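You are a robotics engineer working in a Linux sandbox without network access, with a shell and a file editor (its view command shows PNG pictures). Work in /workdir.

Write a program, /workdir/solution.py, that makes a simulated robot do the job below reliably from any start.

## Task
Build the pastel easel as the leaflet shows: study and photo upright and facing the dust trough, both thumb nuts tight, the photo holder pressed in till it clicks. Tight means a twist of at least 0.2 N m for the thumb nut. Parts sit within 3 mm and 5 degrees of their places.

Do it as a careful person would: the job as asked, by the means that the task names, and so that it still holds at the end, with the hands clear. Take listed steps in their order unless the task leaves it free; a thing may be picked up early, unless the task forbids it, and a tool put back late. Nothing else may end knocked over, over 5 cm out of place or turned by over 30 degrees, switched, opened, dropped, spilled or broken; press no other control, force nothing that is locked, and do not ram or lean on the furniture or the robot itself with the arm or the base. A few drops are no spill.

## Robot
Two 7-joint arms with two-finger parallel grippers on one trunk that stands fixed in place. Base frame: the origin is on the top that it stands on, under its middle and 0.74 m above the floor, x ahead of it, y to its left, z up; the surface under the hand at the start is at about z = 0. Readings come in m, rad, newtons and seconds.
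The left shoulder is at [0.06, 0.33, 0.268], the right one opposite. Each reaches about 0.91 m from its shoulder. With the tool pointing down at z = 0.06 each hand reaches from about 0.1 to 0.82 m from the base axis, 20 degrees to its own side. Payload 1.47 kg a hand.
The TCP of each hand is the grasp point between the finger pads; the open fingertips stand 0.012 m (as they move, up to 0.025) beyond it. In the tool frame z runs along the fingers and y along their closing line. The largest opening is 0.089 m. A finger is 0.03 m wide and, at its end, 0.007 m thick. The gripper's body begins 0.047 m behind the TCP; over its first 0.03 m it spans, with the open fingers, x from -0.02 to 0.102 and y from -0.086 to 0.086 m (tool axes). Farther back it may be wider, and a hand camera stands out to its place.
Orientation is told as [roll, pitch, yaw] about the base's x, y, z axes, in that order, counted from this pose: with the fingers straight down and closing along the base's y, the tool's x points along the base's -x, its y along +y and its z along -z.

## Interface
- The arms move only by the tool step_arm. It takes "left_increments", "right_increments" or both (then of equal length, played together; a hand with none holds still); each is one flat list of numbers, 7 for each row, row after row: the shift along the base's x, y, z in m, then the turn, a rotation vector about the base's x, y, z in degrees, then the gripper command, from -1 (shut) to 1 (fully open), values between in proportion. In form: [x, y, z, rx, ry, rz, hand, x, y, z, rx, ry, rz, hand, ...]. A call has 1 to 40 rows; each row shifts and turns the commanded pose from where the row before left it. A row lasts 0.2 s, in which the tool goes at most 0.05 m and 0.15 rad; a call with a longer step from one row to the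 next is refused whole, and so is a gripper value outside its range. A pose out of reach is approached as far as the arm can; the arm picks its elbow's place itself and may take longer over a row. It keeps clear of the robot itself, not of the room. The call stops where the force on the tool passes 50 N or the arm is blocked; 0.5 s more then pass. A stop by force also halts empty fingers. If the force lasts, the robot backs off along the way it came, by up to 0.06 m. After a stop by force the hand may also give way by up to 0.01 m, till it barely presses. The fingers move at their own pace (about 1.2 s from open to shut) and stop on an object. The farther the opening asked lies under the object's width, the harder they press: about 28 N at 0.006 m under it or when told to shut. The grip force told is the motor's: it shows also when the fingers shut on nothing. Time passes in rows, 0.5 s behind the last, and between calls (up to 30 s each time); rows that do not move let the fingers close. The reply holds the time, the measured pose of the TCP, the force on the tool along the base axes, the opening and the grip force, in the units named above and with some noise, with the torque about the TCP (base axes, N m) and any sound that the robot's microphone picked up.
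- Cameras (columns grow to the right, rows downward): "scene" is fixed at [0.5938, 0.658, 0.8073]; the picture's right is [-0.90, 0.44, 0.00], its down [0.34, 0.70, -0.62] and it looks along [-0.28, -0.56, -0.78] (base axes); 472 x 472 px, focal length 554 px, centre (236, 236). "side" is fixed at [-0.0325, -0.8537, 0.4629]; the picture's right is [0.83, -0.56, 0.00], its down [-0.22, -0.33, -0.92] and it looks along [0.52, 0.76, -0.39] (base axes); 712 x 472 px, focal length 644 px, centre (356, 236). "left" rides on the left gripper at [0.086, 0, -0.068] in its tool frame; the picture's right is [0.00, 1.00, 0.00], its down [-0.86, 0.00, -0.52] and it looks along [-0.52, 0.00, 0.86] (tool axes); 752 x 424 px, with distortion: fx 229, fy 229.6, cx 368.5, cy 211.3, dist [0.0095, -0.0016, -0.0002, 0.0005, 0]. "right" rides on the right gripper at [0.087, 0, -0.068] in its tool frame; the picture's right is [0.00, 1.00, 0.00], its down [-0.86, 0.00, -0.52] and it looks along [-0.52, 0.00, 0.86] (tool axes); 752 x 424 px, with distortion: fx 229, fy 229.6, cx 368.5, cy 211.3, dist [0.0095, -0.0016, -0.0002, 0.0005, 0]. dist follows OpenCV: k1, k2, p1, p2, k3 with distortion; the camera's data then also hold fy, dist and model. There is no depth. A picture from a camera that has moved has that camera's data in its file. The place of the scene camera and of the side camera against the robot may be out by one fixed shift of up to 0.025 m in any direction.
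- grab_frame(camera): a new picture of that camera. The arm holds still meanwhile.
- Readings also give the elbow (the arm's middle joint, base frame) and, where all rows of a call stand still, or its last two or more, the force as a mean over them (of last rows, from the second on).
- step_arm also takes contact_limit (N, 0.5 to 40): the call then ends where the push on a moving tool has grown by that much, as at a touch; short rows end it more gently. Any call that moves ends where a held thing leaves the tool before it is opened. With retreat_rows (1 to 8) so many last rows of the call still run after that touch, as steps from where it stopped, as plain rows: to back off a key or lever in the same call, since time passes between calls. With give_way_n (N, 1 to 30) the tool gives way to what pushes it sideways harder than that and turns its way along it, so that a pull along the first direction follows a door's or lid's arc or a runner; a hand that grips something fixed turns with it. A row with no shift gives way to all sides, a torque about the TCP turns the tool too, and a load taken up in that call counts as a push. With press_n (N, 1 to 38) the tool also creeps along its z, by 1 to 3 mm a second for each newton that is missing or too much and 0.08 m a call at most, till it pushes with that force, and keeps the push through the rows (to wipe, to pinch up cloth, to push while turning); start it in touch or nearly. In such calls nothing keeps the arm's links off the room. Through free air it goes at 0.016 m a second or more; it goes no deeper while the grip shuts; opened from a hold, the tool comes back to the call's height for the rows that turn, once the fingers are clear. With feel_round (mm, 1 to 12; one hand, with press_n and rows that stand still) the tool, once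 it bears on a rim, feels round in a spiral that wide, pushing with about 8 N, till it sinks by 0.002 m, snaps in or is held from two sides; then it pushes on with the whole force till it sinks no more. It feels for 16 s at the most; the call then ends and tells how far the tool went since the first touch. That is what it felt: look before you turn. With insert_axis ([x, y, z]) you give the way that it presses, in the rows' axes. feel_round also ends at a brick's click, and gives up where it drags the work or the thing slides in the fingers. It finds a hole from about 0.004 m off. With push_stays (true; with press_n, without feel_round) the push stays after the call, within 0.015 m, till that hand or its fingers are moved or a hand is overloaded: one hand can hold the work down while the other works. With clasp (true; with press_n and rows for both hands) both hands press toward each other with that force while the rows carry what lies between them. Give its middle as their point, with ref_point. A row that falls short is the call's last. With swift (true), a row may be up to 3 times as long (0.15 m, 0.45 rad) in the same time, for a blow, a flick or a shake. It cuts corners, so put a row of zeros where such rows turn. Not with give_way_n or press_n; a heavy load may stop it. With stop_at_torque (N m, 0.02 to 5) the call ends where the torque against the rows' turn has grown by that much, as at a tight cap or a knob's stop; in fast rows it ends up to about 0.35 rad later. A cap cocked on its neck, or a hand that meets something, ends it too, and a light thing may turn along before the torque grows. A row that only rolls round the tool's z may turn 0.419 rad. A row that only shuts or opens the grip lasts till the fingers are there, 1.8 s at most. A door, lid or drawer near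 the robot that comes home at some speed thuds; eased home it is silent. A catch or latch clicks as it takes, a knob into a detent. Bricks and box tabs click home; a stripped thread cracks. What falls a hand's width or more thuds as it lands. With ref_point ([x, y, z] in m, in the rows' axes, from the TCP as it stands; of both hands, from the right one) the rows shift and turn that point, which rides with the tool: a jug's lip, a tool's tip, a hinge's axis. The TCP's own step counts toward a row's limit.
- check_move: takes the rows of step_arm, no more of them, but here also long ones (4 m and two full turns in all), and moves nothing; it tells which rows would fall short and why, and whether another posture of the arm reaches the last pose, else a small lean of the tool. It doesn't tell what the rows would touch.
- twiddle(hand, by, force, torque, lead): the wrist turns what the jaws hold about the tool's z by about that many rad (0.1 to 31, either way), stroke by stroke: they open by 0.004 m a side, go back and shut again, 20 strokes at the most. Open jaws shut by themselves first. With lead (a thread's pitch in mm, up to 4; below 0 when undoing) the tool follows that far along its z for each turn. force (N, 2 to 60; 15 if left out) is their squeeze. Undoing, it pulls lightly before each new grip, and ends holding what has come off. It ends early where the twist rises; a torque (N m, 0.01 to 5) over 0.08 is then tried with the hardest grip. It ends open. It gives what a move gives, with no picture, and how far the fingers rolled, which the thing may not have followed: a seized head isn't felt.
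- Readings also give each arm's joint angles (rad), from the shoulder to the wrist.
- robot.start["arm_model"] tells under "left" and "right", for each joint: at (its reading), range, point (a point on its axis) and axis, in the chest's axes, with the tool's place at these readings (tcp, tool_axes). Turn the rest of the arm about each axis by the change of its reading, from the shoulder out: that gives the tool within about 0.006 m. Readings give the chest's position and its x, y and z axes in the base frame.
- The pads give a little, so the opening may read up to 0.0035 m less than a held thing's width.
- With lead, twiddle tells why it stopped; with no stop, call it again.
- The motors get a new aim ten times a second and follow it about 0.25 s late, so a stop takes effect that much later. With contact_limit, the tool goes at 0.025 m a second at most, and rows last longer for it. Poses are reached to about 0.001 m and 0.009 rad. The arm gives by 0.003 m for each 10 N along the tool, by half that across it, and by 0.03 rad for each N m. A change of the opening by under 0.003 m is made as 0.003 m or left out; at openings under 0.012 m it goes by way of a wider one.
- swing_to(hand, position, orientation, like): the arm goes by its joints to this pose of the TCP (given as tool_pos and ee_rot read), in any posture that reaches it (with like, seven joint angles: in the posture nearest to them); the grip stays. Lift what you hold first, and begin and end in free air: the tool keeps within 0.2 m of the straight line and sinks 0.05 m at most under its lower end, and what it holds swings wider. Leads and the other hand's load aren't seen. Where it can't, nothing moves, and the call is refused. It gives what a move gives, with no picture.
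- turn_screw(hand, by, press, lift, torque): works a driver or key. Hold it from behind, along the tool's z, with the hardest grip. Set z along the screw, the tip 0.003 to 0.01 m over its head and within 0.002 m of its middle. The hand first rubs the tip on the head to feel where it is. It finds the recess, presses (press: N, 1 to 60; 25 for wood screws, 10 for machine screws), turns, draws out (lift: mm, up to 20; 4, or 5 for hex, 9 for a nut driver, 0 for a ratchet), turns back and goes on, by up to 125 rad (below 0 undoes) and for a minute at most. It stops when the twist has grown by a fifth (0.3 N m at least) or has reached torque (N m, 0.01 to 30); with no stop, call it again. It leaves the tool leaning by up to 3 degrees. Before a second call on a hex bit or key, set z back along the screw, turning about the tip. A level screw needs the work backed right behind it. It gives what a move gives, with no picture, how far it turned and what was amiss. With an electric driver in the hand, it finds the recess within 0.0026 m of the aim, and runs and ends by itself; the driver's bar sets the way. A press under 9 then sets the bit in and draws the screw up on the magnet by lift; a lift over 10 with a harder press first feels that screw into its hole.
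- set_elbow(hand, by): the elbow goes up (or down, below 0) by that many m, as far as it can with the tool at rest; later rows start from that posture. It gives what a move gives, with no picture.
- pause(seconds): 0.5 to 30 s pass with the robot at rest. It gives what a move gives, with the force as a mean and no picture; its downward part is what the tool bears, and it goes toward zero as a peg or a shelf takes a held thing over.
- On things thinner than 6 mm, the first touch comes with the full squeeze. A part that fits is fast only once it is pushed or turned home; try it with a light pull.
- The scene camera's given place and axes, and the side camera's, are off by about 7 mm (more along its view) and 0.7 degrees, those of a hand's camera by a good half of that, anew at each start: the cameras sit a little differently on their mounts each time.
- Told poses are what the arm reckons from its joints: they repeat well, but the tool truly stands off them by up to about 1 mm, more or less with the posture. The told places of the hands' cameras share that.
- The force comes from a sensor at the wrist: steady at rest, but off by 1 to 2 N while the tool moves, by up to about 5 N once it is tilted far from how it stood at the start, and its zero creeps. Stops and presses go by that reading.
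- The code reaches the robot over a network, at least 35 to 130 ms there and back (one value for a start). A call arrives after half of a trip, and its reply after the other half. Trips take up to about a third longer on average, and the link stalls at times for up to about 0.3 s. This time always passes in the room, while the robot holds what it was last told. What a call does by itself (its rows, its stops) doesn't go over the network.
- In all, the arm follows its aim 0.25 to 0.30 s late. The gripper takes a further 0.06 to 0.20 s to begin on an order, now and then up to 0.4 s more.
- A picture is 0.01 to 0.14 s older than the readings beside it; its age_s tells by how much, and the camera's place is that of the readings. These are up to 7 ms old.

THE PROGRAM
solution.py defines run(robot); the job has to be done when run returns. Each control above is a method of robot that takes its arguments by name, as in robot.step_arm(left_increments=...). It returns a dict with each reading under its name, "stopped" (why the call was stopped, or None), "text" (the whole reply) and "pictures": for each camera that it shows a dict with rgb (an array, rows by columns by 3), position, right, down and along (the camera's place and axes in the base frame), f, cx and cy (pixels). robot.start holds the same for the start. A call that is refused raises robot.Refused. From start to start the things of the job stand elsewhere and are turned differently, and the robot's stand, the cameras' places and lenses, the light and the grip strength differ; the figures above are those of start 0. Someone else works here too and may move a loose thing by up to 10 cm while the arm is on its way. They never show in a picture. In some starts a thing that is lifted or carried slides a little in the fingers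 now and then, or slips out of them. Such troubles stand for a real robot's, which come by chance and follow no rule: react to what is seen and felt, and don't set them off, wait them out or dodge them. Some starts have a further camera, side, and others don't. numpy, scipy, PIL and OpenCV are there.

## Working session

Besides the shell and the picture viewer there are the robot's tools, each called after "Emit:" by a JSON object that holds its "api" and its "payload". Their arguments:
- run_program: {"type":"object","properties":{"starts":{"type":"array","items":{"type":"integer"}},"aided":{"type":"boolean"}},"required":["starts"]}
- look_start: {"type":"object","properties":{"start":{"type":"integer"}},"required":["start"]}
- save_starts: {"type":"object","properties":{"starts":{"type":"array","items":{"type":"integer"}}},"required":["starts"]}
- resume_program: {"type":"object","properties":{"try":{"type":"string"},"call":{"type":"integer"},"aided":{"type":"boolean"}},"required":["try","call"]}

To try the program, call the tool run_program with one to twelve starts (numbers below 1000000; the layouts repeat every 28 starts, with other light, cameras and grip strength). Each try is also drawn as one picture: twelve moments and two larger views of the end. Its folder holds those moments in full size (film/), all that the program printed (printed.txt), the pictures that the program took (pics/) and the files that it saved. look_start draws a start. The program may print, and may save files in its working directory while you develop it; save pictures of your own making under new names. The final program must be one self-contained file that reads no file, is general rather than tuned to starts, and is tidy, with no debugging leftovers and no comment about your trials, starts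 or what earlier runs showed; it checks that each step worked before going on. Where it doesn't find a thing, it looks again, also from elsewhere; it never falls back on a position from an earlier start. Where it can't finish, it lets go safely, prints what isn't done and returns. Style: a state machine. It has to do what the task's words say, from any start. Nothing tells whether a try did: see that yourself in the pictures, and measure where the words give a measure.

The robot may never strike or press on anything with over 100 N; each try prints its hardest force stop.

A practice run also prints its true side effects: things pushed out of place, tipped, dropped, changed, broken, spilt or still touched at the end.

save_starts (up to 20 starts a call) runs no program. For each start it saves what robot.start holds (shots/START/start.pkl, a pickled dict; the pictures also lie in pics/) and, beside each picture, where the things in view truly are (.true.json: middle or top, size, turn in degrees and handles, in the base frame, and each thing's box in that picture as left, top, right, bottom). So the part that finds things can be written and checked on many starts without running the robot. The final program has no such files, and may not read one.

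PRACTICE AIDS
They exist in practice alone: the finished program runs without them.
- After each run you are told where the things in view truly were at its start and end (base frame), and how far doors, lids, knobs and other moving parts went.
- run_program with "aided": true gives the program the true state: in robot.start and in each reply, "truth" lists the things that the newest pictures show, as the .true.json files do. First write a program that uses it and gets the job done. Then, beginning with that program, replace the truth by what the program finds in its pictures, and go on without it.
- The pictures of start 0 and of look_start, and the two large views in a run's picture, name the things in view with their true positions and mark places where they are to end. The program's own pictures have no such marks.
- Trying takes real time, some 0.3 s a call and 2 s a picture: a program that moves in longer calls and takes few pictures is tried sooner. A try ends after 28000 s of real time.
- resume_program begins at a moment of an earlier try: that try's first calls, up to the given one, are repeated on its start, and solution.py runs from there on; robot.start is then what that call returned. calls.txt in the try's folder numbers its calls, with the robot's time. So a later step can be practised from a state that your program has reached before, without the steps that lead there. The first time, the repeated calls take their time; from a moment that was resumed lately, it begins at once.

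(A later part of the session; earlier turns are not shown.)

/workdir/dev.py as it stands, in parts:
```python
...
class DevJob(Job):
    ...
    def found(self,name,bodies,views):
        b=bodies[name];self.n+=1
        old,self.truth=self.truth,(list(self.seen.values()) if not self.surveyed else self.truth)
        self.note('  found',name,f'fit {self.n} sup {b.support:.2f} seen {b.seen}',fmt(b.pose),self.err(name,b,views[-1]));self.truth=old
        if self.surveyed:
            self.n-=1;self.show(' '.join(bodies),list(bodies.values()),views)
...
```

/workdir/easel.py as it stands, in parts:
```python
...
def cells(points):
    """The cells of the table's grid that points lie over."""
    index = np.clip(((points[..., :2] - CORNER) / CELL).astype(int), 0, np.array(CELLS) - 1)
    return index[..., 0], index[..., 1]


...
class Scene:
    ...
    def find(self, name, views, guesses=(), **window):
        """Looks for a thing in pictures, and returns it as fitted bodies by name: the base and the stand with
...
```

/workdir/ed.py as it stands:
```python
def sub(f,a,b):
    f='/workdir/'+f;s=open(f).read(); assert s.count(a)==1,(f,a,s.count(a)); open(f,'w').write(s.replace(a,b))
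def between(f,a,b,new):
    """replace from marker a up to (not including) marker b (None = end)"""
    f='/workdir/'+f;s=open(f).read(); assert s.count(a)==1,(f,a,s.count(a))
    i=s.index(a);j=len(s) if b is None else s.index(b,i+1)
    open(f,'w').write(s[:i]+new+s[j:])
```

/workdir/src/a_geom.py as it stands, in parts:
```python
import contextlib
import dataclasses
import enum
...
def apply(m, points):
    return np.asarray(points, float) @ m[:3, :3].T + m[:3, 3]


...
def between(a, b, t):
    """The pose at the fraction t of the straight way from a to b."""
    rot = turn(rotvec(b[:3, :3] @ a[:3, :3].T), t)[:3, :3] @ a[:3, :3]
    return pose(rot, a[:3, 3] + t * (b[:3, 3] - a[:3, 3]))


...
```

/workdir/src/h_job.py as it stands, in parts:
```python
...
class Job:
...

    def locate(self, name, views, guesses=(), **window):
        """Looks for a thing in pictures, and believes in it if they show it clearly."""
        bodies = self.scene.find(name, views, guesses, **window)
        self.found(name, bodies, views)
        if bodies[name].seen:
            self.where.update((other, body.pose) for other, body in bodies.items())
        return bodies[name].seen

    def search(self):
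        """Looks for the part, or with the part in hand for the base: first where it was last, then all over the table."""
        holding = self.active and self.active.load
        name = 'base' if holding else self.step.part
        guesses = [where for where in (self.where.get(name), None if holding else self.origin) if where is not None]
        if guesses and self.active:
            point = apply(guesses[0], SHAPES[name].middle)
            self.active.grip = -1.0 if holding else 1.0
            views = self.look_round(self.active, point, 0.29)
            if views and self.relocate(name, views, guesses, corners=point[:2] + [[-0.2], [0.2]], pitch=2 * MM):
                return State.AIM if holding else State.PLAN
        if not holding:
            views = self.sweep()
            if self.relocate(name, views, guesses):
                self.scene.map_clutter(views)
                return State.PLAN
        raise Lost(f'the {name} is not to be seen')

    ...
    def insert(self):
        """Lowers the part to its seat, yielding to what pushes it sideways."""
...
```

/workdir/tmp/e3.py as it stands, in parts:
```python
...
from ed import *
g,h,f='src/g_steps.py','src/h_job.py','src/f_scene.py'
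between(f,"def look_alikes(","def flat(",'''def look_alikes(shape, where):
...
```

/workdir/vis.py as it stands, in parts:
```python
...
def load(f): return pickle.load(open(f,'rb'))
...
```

```bash
cd /workdir && python - <<'E'
from ed import *
between('src/h_job.py',"    def locate(self, name, views, guesses=(), **window):","    def search(self):",
'''    def locate(self, name, views, guesses=(), **window):
        """Looks for a thing in pictures, and believes in it if they show it clearly. A part that has been
        handled has to show very clearly where other things stood before."""
        bodies = self.scene.find(name, views, guesses, **window)
        self.found(name, bodies, views)
        thing = bodies[name]
        doubtful = self.origin is not None and self.scene.clutter[cells(apply(thing.pose, thing.shape.middle))] > 0
        if not thing.seen or (doubtful and thing.support < 0.6):
            return False
        self.where.update((other, body.pose) for other, body in bodies.items())
        return True

''')
sub('src/a_geom.py',"import contextlib\n",'''"""Builds the pastel easel in the leaflet's order: posts, ledge, study, top rail, thumb nuts, photo holder, photo,
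dust trough, forks and hand rest stick.

The hands' cameras find the things by fitting the kit's shapes to the edges in their pictures. A state machine (Job)
then takes each part through planning, grasping, aiming, inserting and checking, and recovers from setbacks.
"""
import contextlib
''')
E
python build.py; python - <<'E'
import pickle,sys
sys.path.insert(0,'/workdir')
from dev import *
import glob
f=sorted(glob.glob('/workdir/runs/032_start128/states/*'))[2];d=pickle.load(open(f,'rb'))
for p in ([.348,-.642,0],[.33,-.648,0],[.333,-.609,0],[.228,.108,0]): print(p,d['clutter'][cells(np.array(p))])
E
(timeout 570 python dry.py $(seq 0 13) > tmp/dry_a.txt 2>&1 & timeout 570 python dry.py $(seq 14 27) > tmp/dry_b.txt 2>&1; wait); cat tmp/dry_a.txt tmp/dry_b.txt | cut -c1-200 | sed 's/\[[a-z 0-9]* UNWIND\] //g; s/swing //g; s/T[lr][lr][0-9.\/]* //g'
```

```text
[0.348, -0.642, 0] 0.29000000000000004
[0.33, -0.648, 0] 0.29000000000000004
[0.333, -0.609, 0] 0.29000000000000004
[0.228, 0.108, 0] 0.0
0 holder>:0.2l0 holder:2.7l2 trough:2.6r12 DONE DONE rows 2787 13s
1 holder:2.8l2 trough:2.6r12 DONE DONE rows 2639 7s
2 nut1:3.0l5 nut2:2.0l11 holder:1.9l3 trough:2.6r12 DONE DONE rows 2676 9s
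3 holder:2.5l2 trough:7.1r4 DONE DONE rows 2724 8s
4 ledge:3.9r0 holder>:0.2l40 holder:1.0l1 trough:3.1r12 DONE DONE rows 2785 16s
5 nut2:2.1l4 holder:2.0l3 [holder BANNED] holder:4.3r3 trough:2.7r13 DONE DONE rows 3047 9s
6 holder:1.6l2 trough:2.6r12 DONE DONE rows 2656 9s
7 holder:7.7l2 trough:2.6r0 stick:2.4r0 DONE DONE rows 2827 17s
8 holder:4.2l1 [holder BANNED] holder:4.5l2 [holder BANNED] holder:4.4l1 photo:4.3l0 trough:8.1r4 stick:9.
9 holder>:0.3l80 holder:2.3l3 trough:3.0r1 DONE DONE rows 2757 13s
10 holder>:0.1l0 holder:1.7l2 trough:2.6r12 DONE DONE rows 2811 16s
11 holder:1.6l2 trough:2.6r1 DONE DONE rows 2693 7s
12 holder:5.0r1 trough:2.8r1 DONE DONE rows 2871 8s
13 holder:7.4l1 trough:4.8r0 DONE DONE rows 2722 18s
14 holder:2.4l3 trough:2.6r0 DONE DONE rows 2763 7s
15 holder:3.0l2 trough:2.7r12 DONE DONE rows 2816 7s
16 nut1:2.7l14 holder>:3.0l56 holder:1.3l1 trough:2.6r1 DONE DONE rows 2855 17s
17 nut1:2.2l0 holder>:0.3l120 holder:2.5r3 [holder BANNED] holder:4.5l3 trough:4.6r12 DONE DONE rows 3030 19s
18 holder:1.6l1 trough:2.6r1 DONE DONE rows 2733 8s
19 holder:3.8l1 trough:3.1r0 DONE DONE rows 2716 8s
20 [ledge BANNED] ledge:2.5r1 rail:3.6r0 nut2:2.8l6 holder:1.6l3 trough:2.8r0 [fork 2 BANNED] DONE DONE rows 3013 11s
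21 study:2.4l1 holder>:0.9l2 holder:2.3l2 trough:2.6r12 DONE DONE rows 2913 13s
22 holder:4.2l3 [holder BANNED] holder:2.4l3 trough:3.5r12 DONE DONE rows 2737 7s
23 holder>:0.1l0 holder:1.1r1 trough:2.6r12 DONE DONE rows 2900 16s
24 rail:6.3l1 holder>:2.6l12 holder:1.0l1 trough:3.1r1 DONE DONE rows 2812 16s
25 holder>:0.1l80 holder:1.5l3 photo:2.5l0 trough:2.5r1 DONE DONE rows 2832 16s
26 holder>:1.8l122 holder:1.5l1 trough:4.8l12 fork2:2.5l7 DONE DONE rows 2638 12s
27 holder:2.1l2 trough:2.6r12 fork2:4.1l10 DONE DONE rows 2717 9s
```

```bash
cd /workdir && grep -c 'DONE rows' tmp/dry_a.txt tmp/dry_b.txt; cp final.py solution.py && cp final.py tmp/final_v2.py && python -c "
import importlib.util as u;s=u.spec_from_file_location('s','solution.py');import sys;m=u.module_from_spec(s);sys.modules['s']=m;s.loader.exec_module(m);print(len(m.STEPS),'steps')"; diff tmp/final_v1.py solution.py | grep -c '^[<>]'
```

```text
tmp/dry_a.txt:14
tmp/dry_b.txt:14
13 steps
79
```

Emit:
{"api": "run_program", "payload": {"starts": [140,141,143,147,150,156,157,158,161,164,166,167]}}

```text
start 140: the program ran to its end; ended at 1301 s after 563 calls; force stops 0; side effects: none; picture: runs/033_start140/film.png
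truly, at the start (base frame, m): easel base middle [0.267, -0.001, 0.015], turned -135.0 degrees; grooved post middle [0.385, 0.362, 0.104], turned -90.0 degrees; hand rest fork middle [0.32, 0.362, 0.046], turned -90.0 degrees; grooved post middle [0.385, 0.302, 0.104], turned 90.0 degrees; hand rest fork middle [0.32, 0.312, 0.046], turned -90.0 degrees; mounted sunset study middle [0.456, 0.287, 0.066], turned -90.0 degrees; ledge rail middle [0.308, -0.234, 0.026], turned 22.0 degrees; top rail middle [0.329, -0.287, 0.019], turned 22.0 degrees; small photo card middle [0.406, 0.229, 0.044], turned -90.0 degrees; dust trough middle [0.351, -0.343, 0.023], turned 22.0 degrees; red hand rest stick middle [0.372, -0.396, 0.018], turned 22.0 degrees; thumb nut middle [0.315, 0.257, 0.033], turned -90.0 degrees; thumb nut middle [0.315, 0.207, 0.033], turned -90.0 degrees; photo holder middle [0.354, 0.438, 0.008], turned -12.0 degrees; grey batten rest middle [0.339, -0.313, 0.009], turned -68.0 degrees; grey parts stand middle [0.38, 0.287, 0.017], turned -90.0 degrees
truly, at the end (base frame, m): easel base middle [0.267, -0.001, 0.015], turned -135.0 degrees; grooved post middle [0.364, 0.045, 0.108], turned -138.0 degrees; hand rest fork middle [0.317, 0.126, 0.05], turned 44.0 degrees; grooved post middle [0.219, -0.098, 0.108], turned 42.0 degrees; hand rest fork middle [0.139, -0.05, 0.05], turned 44.0 degrees; mounted sunset study middle [0.292, -0.026, 0.118], turned -135.0 degrees; ledge rail middle [0.292, -0.027, 0.044], turned 45.0 degrees; top rail middle [0.292, -0.027, 0.187], turned 45.0 degrees; small photo card middle [0.29, -0.026, 0.232], turned -136.0 degrees; dust trough middle [0.261, 0.005, 0.035], turned 45.0 degrees; red hand rest stick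 middle [0.228, 0.038, 0.081], turned 44.0 degrees; thumb nut middle [0.364, 0.045, 0.201], turned 27.0 degrees; thumb nut middle [0.219, -0.098, 0.201], turned -108.0 degrees; photo holder middle [0.292, -0.027, 0.201], turned 44.0 degrees; red spray head middle [0.3, -0.595, 0.008], turned -90.0 degrees; small yellow bottle middle [0.3, -0.52, 0.056], turned -75.0 degrees
The easel is built.

start 141: the program ran to its end; ended at 1312 s after 607 calls; force stops 0; side effects: none; picture: runs/033_start141/film.png
truly, at the start (base frame, m): easel base middle [0.313, -0.005, 0.015], turned -31.0 degrees; grooved post middle [0.402, 0.359, 0.104], turned -95.0 degrees; hand rest fork middle [0.337, 0.364, 0.046], turned -95.0 degrees; grooved post middle [0.397, 0.299, 0.104], turned 85.0 degrees; hand rest fork middle [0.333, 0.314, 0.046], turned -95.0 degrees; mounted sunset study middle [0.466, 0.278, 0.066], turned -95.0 degrees; ledge rail middle [0.317, -0.251, 0.026], turned 26.0 degrees; top rail middle [0.342, -0.303, 0.019], turned 26.0 degrees; small photo card middle [0.411, 0.224, 0.044], turned -95.0 degrees; dust trough middle [0.368, -0.357, 0.023], turned 26.0 degrees; red hand rest stick middle [0.393, -0.408, 0.018], turned 26.0 degrees; thumb nut middle [0.323, 0.26, 0.033], turned -95.0 degrees; thumb nut middle [0.319, 0.21, 0.033], turned -95.0 degrees; photo holder middle [0.282, 0.455, 0.008], turned 73.0 degrees; grey batten rest middle [0.354, -0.328, 0.009], turned -64.0 degrees; easel leaflet middle [0.649, -0.106, 0.133], turned -90.0 degrees
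truly, at the end (base frame, m): easel base middle [0.313, -0.005, 0.015], turned -31.0 degrees; grooved post middle [0.244, 0.078, 0.108], turned -33.0 degrees; hand rest fork middle [0.391, -0.117, 0.05], turned 149.0 degrees; grooved post middle [0.419, -0.027, 0.108], turned 146.0 degrees; hand rest fork middle [0.178, 0.013, 0.05], turned 149.0 degrees; mounted sunset study middle [0.332, 0.025, 0.118], turned -31.0 degrees; ledge rail middle [0.331, 0.025, 0.044], turned -31.0 degrees; top rail middle [0.332, 0.025, 0.187], turned -31.0 degrees; small photo card middle [0.333, 0.026, 0.231], turned -31.0 degrees; dust trough middle [0.309, -0.012, 0.035], turned 149.0 degrees; red hand rest stick middle [0.284, -0.051, 0.081], turned 149.0 degrees; thumb nut middle [0.244, 0.078, 0.201], turned 125.0 degrees; thumb nut middle [0.419, -0.027, 0.201], turned 89.0 degrees; photo holder middle [0.332, 0.025, 0.2], turned -31.0 degrees; red spray head middle [0.3, -0.595, 0.008], turned -90.0 degrees; small yellow bottle middle [0.3, -0.52, 0.056], turned -75.0 degrees
The easel is built.

start 143: the program ran to its end; ended at 1224 s after 536 calls; force stops 0; side effects: none; picture: runs/033_start143/film.png
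truly, at the start (base frame, m): easel base middle [0.257, 0.056, 0.015], turned -6.0 degrees; grooved post middle [0.437, 0.487, 0.104], turned -101.0 degrees; hand rest fork middle [0.373, 0.499, 0.046], turned -101.0 degrees; grooved post middle [0.425, 0.428, 0.104], turned 79.0 degrees; hand rest fork middle [0.364, 0.45, 0.046], turned -101.0 degrees; mounted sunset study middle [0.492, 0.4, 0.066], turned -101.0 degrees; ledge rail middle [0.325, -0.101, 0.026], turned -5.0 degrees; top rail middle [0.32, -0.158, 0.019], turned -5.0 degrees; small photo card middle [0.432, 0.353, 0.044], turned -101.0 degrees; dust trough middle [0.32, -0.351, 0.011], turned 176.0 degrees; red hand rest stick middle [0.31, -0.275, 0.018], turned -5.0 degrees; thumb nut middle [0.348, 0.397, 0.033], turned -101.0 degrees; thumb nut middle [0.339, 0.348, 0.033], turned -101.0 degrees; photo holder middle [0.291, 0.245, 0.008], turned 46.0 degrees; grey parts stand middle [0.418, 0.414, 0.017], turned -101.0 degrees; easel leaflet middle [0.634, 0.064, 0.133], turned -89.0 degrees
truly, at the end (base frame, m): easel base middle [0.257, 0.056, 0.015], turned -6.0 degrees; grooved post middle [0.16, 0.102, 0.108], turned -9.0 degrees; hand rest fork middle [0.376, -0.013, 0.05], turned 173.0 degrees; grooved post middle [0.363, 0.079, 0.108], turned 171.0 degrees; hand rest fork middle [0.127, 0.015, 0.05], turned 173.0 degrees; mounted sunset study middle [0.261, 0.091, 0.118], turned -6.0 degrees; ledge rail middle [0.261, 0.091, 0.044], turned 174.0 degrees; top rail middle [0.261, 0.091, 0.187], turned 174.0 degrees; small photo card middle [0.262, 0.092, 0.231], turned -7.0 degrees; dust trough middle [0.256, 0.047, 0.035], turned -6.0 degrees; red hand rest stick middle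 [0.251, 0.001, 0.081], turned 174.0 degrees; thumb nut middle [0.16, 0.102, 0.201], turned -21.0 degrees; thumb nut middle [0.363, 0.079, 0.201], turned 110.0 degrees; photo holder middle [0.261, 0.091, 0.199], turned -6.0 degrees; pump stand middle [0.38, -0.958, 0.046], turned 0.0 degrees; red spray head middle [0.3, -0.495, 0.008], turned -90.0 degrees
The easel is built.

start 147: the program ran to its end; ended at 2243 s after 1234 calls; force stops 0; side effects: none; picture: runs/033_start147/film.png
truly, at the start (base frame, m): easel base middle [0.354, 0.005, 0.015], turned -85.0 degrees; grooved post middle [0.397, 0.363, 0.104], turned -89.0 degrees; hand rest fork middle [0.332, 0.361, 0.046], turned -89.0 degrees; grooved post middle [0.398, 0.303, 0.104], turned 91.0 degrees; hand rest fork middle [0.333, 0.311, 0.046], turned -89.0 degrees; mounted sunset study middle [0.469, 0.289, 0.066], turned -89.0 degrees; ledge rail middle [0.364, -0.225, 0.025], turned -14.0 degrees; top rail middle [0.409, -0.307, 0.019], turned -21.0 degrees; small photo card middle [0.42, 0.23, 0.044], turned -89.0 degrees; dust trough middle [0.388, -0.363, 0.023], turned -21.0 degrees; red hand rest stick middle [0.367, -0.416, 0.018], turned -21.0 degrees; thumb nut middle [0.329, 0.256, 0.033], turned -89.0 degrees; thumb nut middle [0.33, 0.206, 0.033], turned -89.0 degrees; photo holder middle [0.489, 0.059, 0.008], turned 7.0 degrees; grey parts stand middle [0.393, 0.288, 0.017], turned -89.0 degrees; easel leaflet middle [0.639, 0.01, 0.133], turned -88.0 degrees
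truly, at the end (base frame, m): easel base middle [0.354, 0.005, 0.015], turned -85.0 degrees; grooved post middle [0.38, 0.109, 0.108], turned -88.0 degrees; hand rest fork middle [0.332, 0.362, 0.046], turned -89.0 degrees; grooved post middle [0.397, -0.094, 0.108], turned 93.0 degrees; hand rest fork middle [0.333, 0.312, 0.046], turned -89.0 degrees; mounted sunset study middle [0.388, 0.008, 0.118], turned -85.0 degrees; ledge rail middle [0.388, 0.008, 0.044], turned 95.0 degrees; top rail middle [0.389, 0.008, 0.187], turned 95.0 degrees; small photo card middle [0.419, 0.23, 0.044], turned -89.0 degrees; dust trough middle [0.388, -0.363, 0.023], turned -21.0 degrees; red hand rest stick middle [0.367, -0.416, 0.018], turned -21.0 degrees; thumb nut middle [0.38, 0.109, 0.201], turned -105.0 degrees; thumb nut middle [0.397, -0.093, 0.201], turned 43.0 degrees; photo holder middle [0.462, -0.008, 0.016], turned -133.0 degrees; red spray head middle [0.3, -0.595, 0.008], turned -90.0 degrees; small yellow bottle middle [0.3, -0.52, 0.056], turned -75.0 degrees
truly, parts that move: light switch rocker turns from -7 (shut) to 7 (open) degrees: 7 at the start, 7 to 7 on the way, 7 at the end
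Not done: holder, photo, trough, fork 1, fork 2, stick. Last setback: the holder is not to be seen

start 150: the program ran to its end; ended at 1383 s after 623 calls; force stops 0; side effects: none; picture: runs/033_start150/film.png
truly, at the start (base frame, m): easel base middle [0.244, 0.012, 0.015], turned -38.0 degrees; grooved post middle [0.348, 0.393, 0.104], turned -103.0 degrees; hand rest fork middle [0.285, 0.408, 0.046], turned -103.0 degrees; grooved post middle [0.335, 0.335, 0.104], turned 77.0 degrees; hand rest fork middle [0.274, 0.359, 0.046], turned -103.0 degrees; mounted sunset study middle [0.401, 0.305, 0.066], turned -103.0 degrees; ledge rail middle [0.387, -0.217, 0.026], turned -3.0 degrees; top rail middle [0.356, -0.293, 0.019], turned 9.0 degrees; small photo card middle [0.339, 0.259, 0.044], turned -103.0 degrees; dust trough middle [0.365, -0.352, 0.023], turned 9.0 degrees; red hand rest stick middle [0.373, -0.408, 0.018], turned 9.0 degrees; thumb nut middle [0.257, 0.306, 0.033], turned -103.0 degrees; thumb nut middle [0.246, 0.257, 0.033], turned -103.0 degrees; photo holder middle [0.515, 0.308, 0.008], turned 2.0 degrees; grey parts stand middle [0.327, 0.321, 0.017], turned -103.0 degrees; easel leaflet middle [0.641, 0.004, 0.133], turned -87.0 degrees
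truly, at the end (base frame, m): easel base middle [0.244, 0.012, 0.015], turned -38.0 degrees; grooved post middle [0.346, -0.022, 0.108], turned 140.0 degrees; hand rest fork middle [0.309, -0.108, 0.05], turned 142.0 degrees; grooved post middle [0.185, 0.102, 0.108], turned -40.0 degrees; hand rest fork middle [0.112, 0.045, 0.05], turned 142.0 degrees; mounted sunset study middle [0.266, 0.04, 0.118], turned -38.0 degrees; ledge rail middle [0.266, 0.04, 0.044], turned 142.0 degrees; top rail middle [0.265, 0.039, 0.187], turned -37.0 degrees; small photo card middle [0.265, 0.039, 0.231], turned -37.0 degrees; dust trough middle [0.238, 0.005, 0.035], turned 142.0 degrees; red hand rest stick middle [0.21, -0.031, 0.081], turned -38.0 degrees; thumb nut middle [0.346, -0.022, 0.201], turned -145.0 degrees; thumb nut middle [0.185, 0.102, 0.201], turned 129.0 degrees; photo holder middle [0.265, 0.039, 0.199], turned -38.0 degrees; red spray head middle [0.3, -0.595, 0.008], turned -90.0 degrees; small yellow bottle middle [0.3, -0.52, 0.056], turned -75.0 degrees
The easel is built.

start 156: the program ran to its end; ended at 1311 s after 589 calls; force stops 0; side effects: none; picture: runs/033_start156/film.png
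truly, at the start (base frame, m): easel base middle [0.269, 0.085, 0.015], turned 19.0 degrees; grooved post middle [0.3, 0.454, 0.104], turned -91.0 degrees; hand rest fork middle [0.235, 0.455, 0.046], turned -91.0 degrees; grooved post middle [0.299, 0.394, 0.104], turned 89.0 degrees; hand rest fork middle [0.234, 0.405, 0.046], turned -91.0 degrees; mounted sunset study middle [0.369, 0.377, 0.066], turned -91.0 degrees; ledge rail middle [0.344, -0.099, 0.014], turned 174.0 degrees; top rail middle [0.425, -0.241, 0.019], turned 13.0 degrees; small photo card middle [0.318, 0.32, 0.044], turned -91.0 degrees; dust trough middle [0.438, -0.299, 0.023], turned 13.0 degrees; red hand rest stick middle [0.45, -0.355, 0.018], turned 13.0 degrees; thumb nut middle [0.228, 0.351, 0.033], turned -91.0 degrees; thumb nut middle [0.227, 0.301, 0.033], turned -91.0 degrees; photo holder middle [0.187, 0.456, 0.008], turned -84.0 degrees; easel leaflet middle [0.566, 0.1, 0.133], turned -86.0 degrees; grey parts stand middle [0.294, 0.379, 0.017], turned -91.0 degrees
truly, at the end (base frame, m): easel base middle [0.269, 0.085, 0.015], turned 19.0 degrees; grooved post middle [0.162, 0.086, 0.108], turned 17.0 degrees; hand rest fork middle [0.405, 0.073, 0.05], turned -162.0 degrees; grooved post middle [0.354, 0.151, 0.108], turned -164.0 degrees; hand rest fork middle [0.168, -0.007, 0.05], turned -162.0 degrees; mounted sunset study middle [0.258, 0.119, 0.118], turned 19.0 degrees; ledge rail middle [0.258, 0.118, 0.044], turned -161.0 degrees; top rail middle [0.258, 0.118, 0.187], turned 19.0 degrees; small photo card middle [0.258, 0.118, 0.231], turned 19.0 degrees; dust trough middle [0.272, 0.077, 0.035], turned 19.0 degrees; red hand rest stick middle [0.286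, 0.032, 0.081], turned 18.0 degrees; thumb nut middle [0.354, 0.151, 0.201], turned -180.0 degrees; thumb nut middle [0.162, 0.086, 0.201], turned -76.0 degrees; photo holder middle [0.258, 0.118, 0.2], turned -161.0 degrees; sprayer leaflet middle [0.583, -0.74, 0.133], turned -90.0 degrees; yellow spray head middle [0.32, -0.545, 0.008], turned -90.0 degrees
truly, parts that move: light switch rocker turns from -7 (shut) to 7 (open) degrees: 7 at the start, 7 to 7 on the way, 7 at the end
The easel is built.

start 157: the program ran to its end; ended at 1251 s after 555 calls; force stops 0; side effects: none; picture: runs/033_start157/film.png
truly, at the start (base frame, m): easel base middle [0.231, 0.039, 0.015], turned 5.0 degrees; grooved post middle [0.314, 0.42, 0.104], turned -97.0 degrees; hand rest fork middle [0.25, 0.428, 0.046], turned -97.0 degrees; grooved post middle [0.307, 0.36, 0.104], turned 83.0 degrees; hand rest fork middle [0.243, 0.378, 0.046], turned -97.0 degrees; mounted sunset study middle [0.375, 0.337, 0.066], turned -97.0 degrees; ledge rail middle [0.295, -0.101, 0.021], turned -8.0 degrees; top rail middle [0.429, -0.172, 0.019], turned -3.0 degrees; small photo card middle [0.318, 0.285, 0.044], turned -97.0 degrees; dust trough middle [0.335, -0.394, 0.011], turned 2.0 degrees; red hand rest stick middle [0.423, -0.289, 0.018], turned -3.0 degrees; thumb nut middle [0.232, 0.324, 0.033], turned -97.0 degrees; thumb nut middle [0.225, 0.275, 0.033], turned -97.0 degrees; photo holder middle [0.242, 0.181, 0.008], turned 149.0 degrees; grey batten rest middle [0.428, -0.2, 0.009], turned -93.0 degrees; easel leaflet middle [0.576, 0.163, 0.133], turned -91.0 degrees
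truly, at the end (base frame, m): easel base middle [0.231, 0.039, 0.015], turned 5.0 degrees; grooved post middle [0.329, 0.083, 0.108], turned -177.0 degrees; hand rest fork middle [0.361, -0.005, 0.05], turned -174.0 degrees; grooved post middle [0.126, 0.065, 0.108], turned 3.0 degrees; hand rest fork middle [0.112, -0.027, 0.05], turned 5.0 degrees; mounted sunset study middle [0.228, 0.074, 0.118], turned 6.0 degrees; ledge rail middle [0.228, 0.074, 0.044], turned 5.0 degrees; top rail middle [0.227, 0.074, 0.187], turned -174.0 degrees; small photo card middle [0.228, 0.074, 0.231], turned 6.0 degrees; dust trough middle [0.232, 0.03, 0.035], turned -175.0 degrees; red hand rest stick middle [0.237, -0.016, 0.081], turned 5.0 degrees; thumb nut middle [0.329, 0.083, 0.201], turned 168.0 degrees; thumb nut middle [0.126, 0.065, 0.201], turned -57.0 degrees; photo holder middle [0.227, 0.074, 0.199], turned -174.0 degrees; sprayer leaflet middle [0.583, -0.74, 0.133], turned -90.0 degrees; yellow spray head middle [0.32, -0.545, 0.008], turned -90.0 degrees
truly, parts that move: light switch rocker turns from -7 (shut) to 7 (open) degrees: 7 at the start, 7 to 7 on the way, 7 at the end
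The easel is built.

start 158: the program ran to its end; ended at 1194 s after 544 calls; force stops 0; side effects: none; picture: runs/033_start158/film.png
truly, at the start (base frame, m): easel base middle [0.176, 0.05, 0.015], turned 85.0 degrees; grooved post middle [0.374, 0.436, 0.104], turned -97.0 degrees; hand rest fork middle [0.31, 0.444, 0.046], turned -97.0 degrees; grooved post middle [0.367, 0.376, 0.104], turned 83.0 degrees; hand rest fork middle [0.304, 0.394, 0.046], turned -97.0 degrees; mounted sunset study middle [0.435, 0.352, 0.066], turned -97.0 degrees; ledge rail middle [0.413, -0.068, 0.017], turned 76.0 degrees; top rail middle [0.36, -0.214, 0.019], turned -15.0 degrees; small photo card middle [0.378, 0.301, 0.044], turned -97.0 degrees; dust trough middle [0.345, -0.272, 0.023], turned -15.0 degrees; red hand rest stick middle [0.33, -0.327, 0.018], turned -15.0 degrees; thumb nut middle [0.292, 0.34, 0.033], turned -97.0 degrees; thumb nut middle [0.285, 0.291, 0.033], turned -97.0 degrees; photo holder middle [0.171, 0.394, 0.008], turned -164.0 degrees; easel leaflet middle [0.599, 0.063, 0.133], turned -89.0 degrees; grey parts stand middle [0.36, 0.362, 0.017], turned -97.0 degrees
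truly, at the end (base frame, m): easel base middle [0.176, 0.05, 0.015], turned 85.0 degrees; grooved post middle [0.131, -0.048, 0.108], turned 83.0 degrees; hand rest fork middle [0.243, 0.169, 0.05], turned -96.0 degrees; grooved post middle [0.15, 0.155, 0.108], turned -97.0 degrees; hand rest fork middle [0.218, -0.079, 0.05], turned -95.0 degrees; mounted sunset study middle [0.141, 0.054, 0.118], turned 85.0 degrees; ledge rail middle [0.141, 0.054, 0.044], turned -95.0 degrees; top rail middle [0.141, 0.054, 0.187], turned 85.0 degrees; small photo card middle [0.141, 0.054, 0.231], turned 85.0 degrees; dust trough middle [0.184, 0.049, 0.035], turned -95.0 degrees; red hand rest stick middle [0.231, 0.045, 0.081], turned 85.0 degrees; thumb nut middle [0.15, 0.155, 0.201], turned 70.0 degrees; thumb nut middle [0.131, -0.048, 0.201], turned 80.0 degrees; photo holder middle [0.141, 0.054, 0.2], turned -95.0 degrees; sprayer leaflet middle [0.583, -0.74, 0.133], turned -90.0 degrees; yellow spray head middle [0.32, -0.545, 0.008], turned -90.0 degrees
The easel is built.

start 161: the program ran to its end; ended at 1509 s after 690 calls; force stops 0; side effects: none; picture: runs/033_start161/film.png
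truly, at the start (base frame, m): easel base middle [0.354, 0.046, 0.015], turned -75.0 degrees; grooved post middle [0.389, 0.415, 0.104], turned -90.0 degrees; hand rest fork middle [0.324, 0.415, 0.046], turned -90.0 degrees; grooved post middle [0.389, 0.355, 0.104], turned 90.0 degrees; hand rest fork middle [0.324, 0.365, 0.046], turned -90.0 degrees; mounted sunset study middle [0.46, 0.34, 0.066], turned -90.0 degrees; ledge rail middle [0.323, -0.193, 0.023], turned -175.0 degrees; top rail middle [0.425, -0.246, 0.019], turned 3.0 degrees; small photo card middle [0.41, 0.282, 0.044], turned -90.0 degrees; dust trough middle [0.428, -0.306, 0.023], turned 3.0 degrees; red hand rest stick middle [0.432, -0.363, 0.018], turned 3.0 degrees; thumb nut middle [0.319, 0.31, 0.033], turned -90.0 degrees; thumb nut middle [0.319, 0.26, 0.033], turned -90.0 degrees; photo holder middle [0.356, 0.473, 0.008], turned -15.0 degrees; grey batten rest middle [0.426, -0.274, 0.009], turned -87.0 degrees; grey parts stand middle [0.384, 0.34, 0.017], turned -90.0 degrees
truly, at the end (base frame, m): easel base middle [0.354, 0.046, 0.015], turned -74.0 degrees; grooved post middle [0.36, 0.154, 0.108], turned -77.0 degrees; hand rest fork middle [0.335, -0.089, 0.05], turned 105.0 degrees; grooved post middle [0.415, -0.043, 0.108], turned 103.0 degrees; hand rest fork middle [0.268, 0.152, 0.05], turned 105.0 degrees; mounted sunset study middle [0.388, 0.055, 0.118], turned -74.0 degrees; ledge rail middle [0.388, 0.055, 0.044], turned 106.0 degrees; top rail middle [0.387, 0.055, 0.187], turned 106.0 degrees; small photo card middle [0.387, 0.055, 0.231], turned -74.0 degrees; dust trough middle [0.345, 0.043, 0.035], turned 106.0 degrees; red hand rest stick middle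 [0.301, 0.031, 0.081], turned -74.0 degrees; thumb nut middle [0.415, -0.043, 0.201], turned 88.0 degrees; thumb nut middle [0.36, 0.154, 0.201], turned 178.0 degrees; photo holder middle [0.387, 0.055, 0.199], turned 106.0 degrees; red spray head middle [0.3, -0.545, 0.008], turned -90.0 degrees; yellow spray head middle [0.37, -0.545, 0.008], turned -90.0 degrees
truly, parts that move: light switch rocker turns from -7 (shut) to 7 (open) degrees: 7 at the start, 7 to 7 on the way, 7 at the end
The easel is built.

start 164: the program ran to its end; ended at 2331 s after 1459 calls; force stops 0; side effects: none; picture: runs/033_start164/film.png
truly, at the start (base frame, m): easel base middle [0.255, 0.095, 0.015], turned -166.0 degrees; grooved post middle [0.325, 0.455, 0.104], turned -87.0 degrees; hand rest fork middle [0.26, 0.451, 0.046], turned -87.0 degrees; grooved post middle [0.328, 0.395, 0.104], turned 93.0 degrees; hand rest fork middle [0.263, 0.401, 0.046], turned -87.0 degrees; mounted sunset study middle [0.4, 0.384, 0.066], turned -87.0 degrees; ledge rail middle [0.333, -0.13, 0.026], turned -172.0 degrees; top rail middle [0.458, 0.131, 0.007], turned -87.0 degrees; small photo card middle [0.353, 0.323, 0.044], turned -87.0 degrees; dust trough middle [0.365, -0.247, 0.023], turned 7.0 degrees; red hand rest stick middle [0.371, -0.304, 0.018], turned 7.0 degrees; thumb nut middle [0.261, 0.346, 0.033], turned -87.0 degrees; thumb nut middle [0.264, 0.296, 0.033], turned -87.0 degrees; photo holder middle [0.189, 0.422, 0.008], turned -35.0 degrees; easel leaflet middle [0.593, 0.1, 0.133], turned -90.0 degrees; grey batten rest middle [0.361, -0.215, 0.009], turned -83.0 degrees
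truly, at the end (base frame, m): easel base middle [0.255, 0.095, 0.015], turned -166.0 degrees; grooved post middle [0.362, 0.086, 0.108], turned -168.0 degrees; hand rest fork middle [0.26, 0.451, 0.046], turned -87.0 degrees; grooved post middle [0.165, 0.036, 0.108], turned 12.0 degrees; hand rest fork middle [0.263, 0.401, 0.046], turned -87.0 degrees; mounted sunset study middle [0.264, 0.062, 0.118], turned -165.0 degrees; ledge rail middle [0.263, 0.062, 0.044], turned 15.0 degrees; top rail middle [0.263, 0.06, 0.187], turned -166.0 degrees; small photo card middle [0.353, 0.323, 0.044], turned -87.0 degrees; dust trough middle [0.365, -0.247, 0.023], turned 7.0 degrees; red hand rest stick middle [0.371, -0.304, 0.018], turned 7.0 degrees; thumb nut middle [0.362, 0.086, 0.201], turned 177.0 degrees; thumb nut middle [0.165, 0.036, 0.201], turned -87.0 degrees; photo holder middle [0.619, 0.368, 0.008], turned -74.0 degrees; pump stand middle [0.33, -0.958, 0.046], turned 0.0 degrees; sprayer leaflet middle [0.583, -0.69, 0.133], turned -90.0 degrees
Not done: holder, photo, trough, fork 1, fork 2, stick. Last setback: the holder is not to be seen

start 166: the program ran to its end; ended at 1281 s after 566 calls; force stops 0; side effects: none; picture: runs/033_start166/film.png
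truly, at the start (base frame, m): easel base middle [0.327, 0.215, 0.015], turned 163.0 degrees; grooved post middle [0.391, 0.604, 0.104], turned -82.0 degrees; hand rest fork middle [0.327, 0.595, 0.046], turned -82.0 degrees; grooved post middle [0.4, 0.545, 0.104], turned 98.0 degrees; hand rest fork middle [0.334, 0.545, 0.046], turned -82.0 degrees; mounted sunset study middle [0.472, 0.54, 0.066], turned -82.0 degrees; ledge rail middle [0.301, 0.013, 0.026], turned 153.0 degrees; top rail middle [0.293, -0.051, 0.019], turned -27.0 degrees; small photo card middle [0.431, 0.475, 0.044], turned -82.0 degrees; dust trough middle [0.266, -0.105, 0.023], turned -27.0 degrees; red hand rest stick middle [0.241, -0.156, 0.018], turned -27.0 degrees; thumb nut middle [0.337, 0.49, 0.033], turned -82.0 degrees; thumb nut middle [0.344, 0.441, 0.033], turned -82.0 degrees; photo holder middle [0.291, 0.511, 0.008], turned -4.0 degrees; grey parts stand middle [0.397, 0.529, 0.017], turned -82.0 degrees; easel leaflet middle [0.63, 0.204, 0.133], turned -88.0 degrees
truly, at the end (base frame, m): easel base middle [0.327, 0.215, 0.015], turned 163.0 degrees; grooved post middle [0.414, 0.152, 0.108], turned 160.0 degrees; hand rest fork middle [0.463, 0.23, 0.05], turned 163.0 degrees; grooved post middle [0.22, 0.211, 0.108], turned -19.0 degrees; hand rest fork middle [0.224, 0.304, 0.05], turned -16.0 degrees; mounted sunset study middle [0.317, 0.181, 0.118], turned 163.0 degrees; ledge rail middle [0.317, 0.181, 0.044], turned -17.0 degrees; top rail middle [0.317, 0.181, 0.187], turned -17.0 degrees; small photo card middle [0.317, 0.181, 0.231], turned 163.0 degrees; dust trough middle [0.33, 0.223, 0.035], turned 163.0 degrees; red hand rest stick middle [0.343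, 0.268, 0.081], turned 163.0 degrees; thumb nut middle [0.414, 0.152, 0.201], turned 145.0 degrees; thumb nut middle [0.22, 0.211, 0.201], turned 106.0 degrees; photo holder middle [0.317, 0.181, 0.199], turned 163.0 degrees; pump stand middle [0.38, -0.858, 0.046], turned 0.0 degrees; grey parts stand middle [0.397, 0.529, 0.017], turned -82.0 degrees
truly, parts that move: light switch rocker turns from -7 (shut) to 7 (open) degrees: 7 at the start, 7 to 7 on the way, 7 at the end
The easel is built.

start 167: the program ran to its end; ended at 1501 s after 691 calls; force stops 0; side effects: none; picture: runs/033_start167/film.png
truly, at the start (base frame, m): easel base middle [0.228, -0.091, 0.015], turned 4.0 degrees; grooved post middle [0.286, 0.338, 0.104], turned -86.0 degrees; hand rest fork middle [0.221, 0.334, 0.046], turned -86.0 degrees; grooved post middle [0.29, 0.278, 0.104], turned 94.0 degrees; hand rest fork middle [0.224, 0.284, 0.046], turned -86.0 degrees; mounted sunset study middle [0.361, 0.267, 0.066], turned -86.0 degrees; ledge rail middle [0.383, -0.474, 0.014], turned -174.0 degrees; top rail middle [0.313, -0.286, 0.019], turned 11.0 degrees; small photo card middle [0.315, 0.206, 0.044], turned -86.0 degrees; dust trough middle [0.324, -0.345, 0.023], turned 11.0 degrees; red hand rest stick middle [0.335, -0.401, 0.018], turned 11.0 degrees; thumb nut middle [0.223, 0.229, 0.033], turned -86.0 degrees; thumb nut middle [0.226, 0.179, 0.033], turned -86.0 degrees; photo holder middle [0.239, 0.092, 0.008], turned -88.0 degrees; easel leaflet middle [0.567, -0.051, 0.133], turned -89.0 degrees; small red bottle middle [0.459, -0.57, 0.056], turned -90.0 degrees
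truly, at the end (base frame, m): easel base middle [0.228, -0.091, 0.015], turned 4.0 degrees; grooved post middle [0.327, -0.049, 0.108], turned -179.0 degrees; hand rest fork middle [0.357, -0.137, 0.05], turned -176.0 degrees; grooved post middle [0.124, -0.063, 0.108], turned 2.0 degrees; hand rest fork middle [0.107, -0.154, 0.05], turned 4.0 degrees; mounted sunset study middle [0.225, -0.056, 0.118], turned 4.0 degrees; ledge rail middle [0.225, -0.056, 0.044], turned 4.0 degrees; top rail middle [0.226, -0.056, 0.187], turned -176.0 degrees; small photo card middle [0.227, -0.056, 0.232], turned 4.0 degrees; dust trough middle [0.229, -0.1, 0.035], turned -176.0 degrees; red hand rest stick middle [0.232, -0.146, 0.081], turned 4.0 degrees; thumb nut middle [0.124, -0.063, 0.201], turned 166.0 degrees; thumb nut middle [0.327, -0.049, 0.201], turned -60.0 degrees; photo holder middle [0.226, -0.056, 0.2], turned 4.0 degrees; small yellow bottle middle [0.299, -0.57, 0.056], turned -75.0 degrees; red spray head middle [0.3, -0.645, 0.008], turned -90.0 degrees
truly, parts that move: light switch rocker turns from -7 (shut) to 7 (open) degrees: 7 at the start, 7 to 7 on the way, 7 at the end
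The easel is built.
```

```bash
cd /workdir; for s in 147 164; do echo "--- $s"; n=$(grep -n twiddle runs/033_start$s/calls.txt | tail -1 | cut -d: -f1); sed -n "$n,$((n+150))p" runs/033_start$s/calls.txt | awk '{printf "%s:%s:%s ", $1, $2, substr($4,1,2)} END{print ""}'; ls runs/033_start$s/film | tr '\n' ' '; done
```

```text
--- 147
369:891.7:tw 370:892.7:st 371:892.8:ch 372:895.6:st 373:895.6:gr 374:896.0:ch 375:901.8:st 376:903.1:sw 377:913.1:ch 378:916.9:st 379:916.9:gr 380:917.0:ch 381:921.4:st 382:921.4:gr 383:922.1:ch 384:923.7:st 385:924.5:st 386:933.1:st 387:936.3:st 388:937.7:st 389:939.7:st 390:939.8:ch 391:946.1:st 392:947.6:st 393:947.6:gr 394:950.5:st 395:950.5:gr 396:950.9:ch 397:952.5:st 398:959.1:st 399:960.6:st 400:960.6:gr 401:960.8:ch 402:962.4:st 403:963.8:st 404:963.9:gr 405:966.6:st 406:966.7:gr 407:968.2:st 408:971.5:st 409:972.3:st 410:973.5:st 411:976.6:st 412:977.4:st 413:978.6:st 414:981.8:st 415:982.6:st 416:983.8:st 417:985.2:st 418:985.3:ch 419:988.3:st 420:989.9:st 421:991.5:st 422:992.7:st 423:993.9:st 424:995.1:st 425:996.3:st 426:997.5:st 427:998.7:st 428:999.9:st 429:1001.1:st 430:1002.3:st 431:1003.7:st 432:1005.3:st 433:1007.5:st 434:1007.6:ch 435:1014.0:st 436:1014.1:gr 437:1014.1:ch 438:1018.5:st 439:1018.6:gr 440:1018.7:ch 441:1023.1:st 442:1023.1:gr 443:1025.7:st 444:1026.5:st 445:1026.7:ch 446:1031.9:st 447:1031.9:gr 448:1032.0:ch 449:1034.8:st 450:1034.8:gr 451:1034.9:ch 452:1037.7:st 453:1037.7:gr 454:1037.8:ch 455:1041.6:st 456:1041.7:gr 457:1041.7:ch 458:1044.5:st 459:1044.6:gr 460:1044.7:ch 461:1047.5:st 462:1047.5:gr 463:1047.6:ch 464:1050.6:st 465:1050.6:gr 466:1050.7:ch 467:1053.5:st 468:1053.5:gr 469:1053.6:ch 470:1056.4:st 471:1056.5:gr 472:1056.5:ch 473:1060.1:st 474:1061.4:se 475:1061.4:ch 476:1069.0:st 477:1069.1:gr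 478:1069.2:ch 479:1072.0:st 480:1072.0:gr 481:1072.1:ch 482:1074.9:st 483:1074.9:gr 484:1075.0:ch 485:1078.8:st 486:1078.8:gr 487:1078.9:ch 488:1081.7:st 489:1081.7:gr 490:1081.8:ch 491:1084.6:st 492:1084.7:gr 493:1084.7:ch 494:1087.7:st 495:1087.8:gr 496:1087.8:ch 497:1090.6:st 498:1090.7:gr 499:1090.7:ch 500:1093.5:st 501:1093.6:gr 502:1105.0:st 503:1107.2:st 504:1108.4:se 505:1108.5:ch 506:1116.3:st 507:1116.3:gr 508:1116.4:ch 509:1120.8:st 510:1121.0:gr 511:1121.0:ch 512:1125.4:st 513:1125.5:gr 514:1128.7:st 515:1129.5:st 516:1129.6:ch 517:1138.0:st 518:1138.1:ch 519:1145.7:st 
00_0s.png 01_55s.png 02_103s.png 03_196s.png 04_287s.png 05_456s.png 06_702s.png 07_1125s.png 08_1318s.png 09_1623s.png 10_1903s.png 11_2243s.png --- 164
350:891.9:tw 351:892.9:st 352:893.0:ch 353:897.5:st 354:897.5:gr 355:899.0:se 356:899.2:ch 357:906.2:st 358:914.5:ch 359:919.1:st 360:919.2:gr 361:919.3:ch 362:923.1:st 363:923.1:gr 364:923.9:ch 365:925.5:st 366:926.3:st 367:931.6:st 368:933.0:st 369:935.0:st 370:935.1:ch 371:939.5:st 372:943.7:st 373:944.9:st 374:946.1:st 375:947.7:se 376:948.1:ch 377:952.7:st 378:952.8:gr 379:952.9:ch 380:957.3:st 381:957.4:gr 382:958.1:ch 383:959.7:st 384:960.5:st 385:963.4:st 386:964.8:st 387:966.8:st 388:966.9:ch 389:970.2:st 390:971.8:st 391:974.0:st 392:974.1:ch 393:978.4:st 394:978.4:gr 395:978.6:ch 396:983.0:st 397:983.0:gr 398:983.2:ch 399:987.6:st 400:987.6:gr 401:990.4:st 402:991.2:st 403:991.3:ch 404:997.7:st 405:997.8:gr 406:997.9:ch 407:1000.7:st 408:1000.8:gr 409:1000.9:ch 410:1003.7:st 411:1003.8:gr 412:1003.9:ch 413:1007.7:st 414:1007.8:gr 415:1007.9:ch 416:1010.7:st 417:1010.8:gr 418:1010.9:ch 419:1013.7:st 420:1013.8:gr 421:1013.9:ch 422:1017.0:st 423:1017.0:gr 424:1017.1:ch 425:1020.0:st 426:1020.0:gr 427:1020.1:ch 428:1023.0:st 429:1023.0:gr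 430:1023.2:ch 431:1026.8:st 432:1026.9:ch 433:1034.5:st 434:1035.9:st 435:1037.1:st 436:1037.2:gr 437:1037.3:ch 438:1040.1:st 439:1040.2:gr 440:1040.3:ch 441:1043.1:st 442:1043.2:gr 443:1043.3:ch 444:1047.1:st 445:1047.2:gr 446:1047.3:ch 447:1050.1:st 448:1050.2:gr 449:1050.3:ch 450:1053.1:st 451:1053.2:gr 452:1053.3:ch 453:1056.3:st 454:1056.4:gr 455:1056.5:ch 456:1059.3:st 457:1059.4:gr 458:1059.5:ch 459:1062.3:st 460:1062.4:gr 461:1072.8:st 462:1075.0:st 463:1076.6:se 464:1076.7:ch 465:1080.5:st 466:1081.9:sw 467:1082.0:ch 468:1083.7:st 469:1083.8:ch 470:1085.4:st 471:1085.6:ch 472:1087.2:st 473:1087.4:ch 474:1089.0:st 475:1089.2:ch 476:1090.8:st 477:1090.9:ch 478:1092.5:st 479:1092.7:ch 480:1094.3:st 481:1094.5:ch 482:1096.0:st 483:1096.2:ch 484:1097.8:st 485:1098.0:ch 486:1099.6:st 487:1099.8:ch 488:1101.3:st 489:1101.5:ch 490:1103.1:st 491:1103.3:ch 492:1104.9:st 493:1105.0:ch 494:1106.6:st 495:1106.8:ch 496:1108.4:st 497:1108.6:ch 498:1110.2:st 499:1110.3:ch 500:1112.0:st 
00_0s.png 01_60s.png 02_110s.png 03_199s.png 04_310s.png 05_488s.png 06_794s.png 07_1119s.png 08_1380s.png 09_1700s.png 10_1987s.png 11_2331s.png 
```

```bash
cd /workdir && ls runs | tail -20 && ls runs/033_start147 && ls runs/033_start147/pics | wc -l && cat runs/033_start147/printed.txt && wc -l src/*.py final.py
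```

```text
032_start121
032_start122
032_start123
032_start124
032_start125
032_start126
032_start127
032_start128
033_start140
033_start141
033_start143
033_start147
033_start150
033_start156
033_start157
033_start158
033_start161
033_start164
033_start166
033_start167
calls.txt
film
film.png
pics
printed.txt
solution.py
628
Not done: holder, photo, trough, fork 1, fork 2, stick. Last setback: the holder is not to be seen
   236 src/a_geom.py
    69 src/b_parts.py
   243 src/c_fit.py
   166 src/d_find.py
   243 src/e_arm.py
   241 src/f_scene.py
   160 src/g_steps.py
   754 src/h_job.py
  2086 final.py
  4198 total
```

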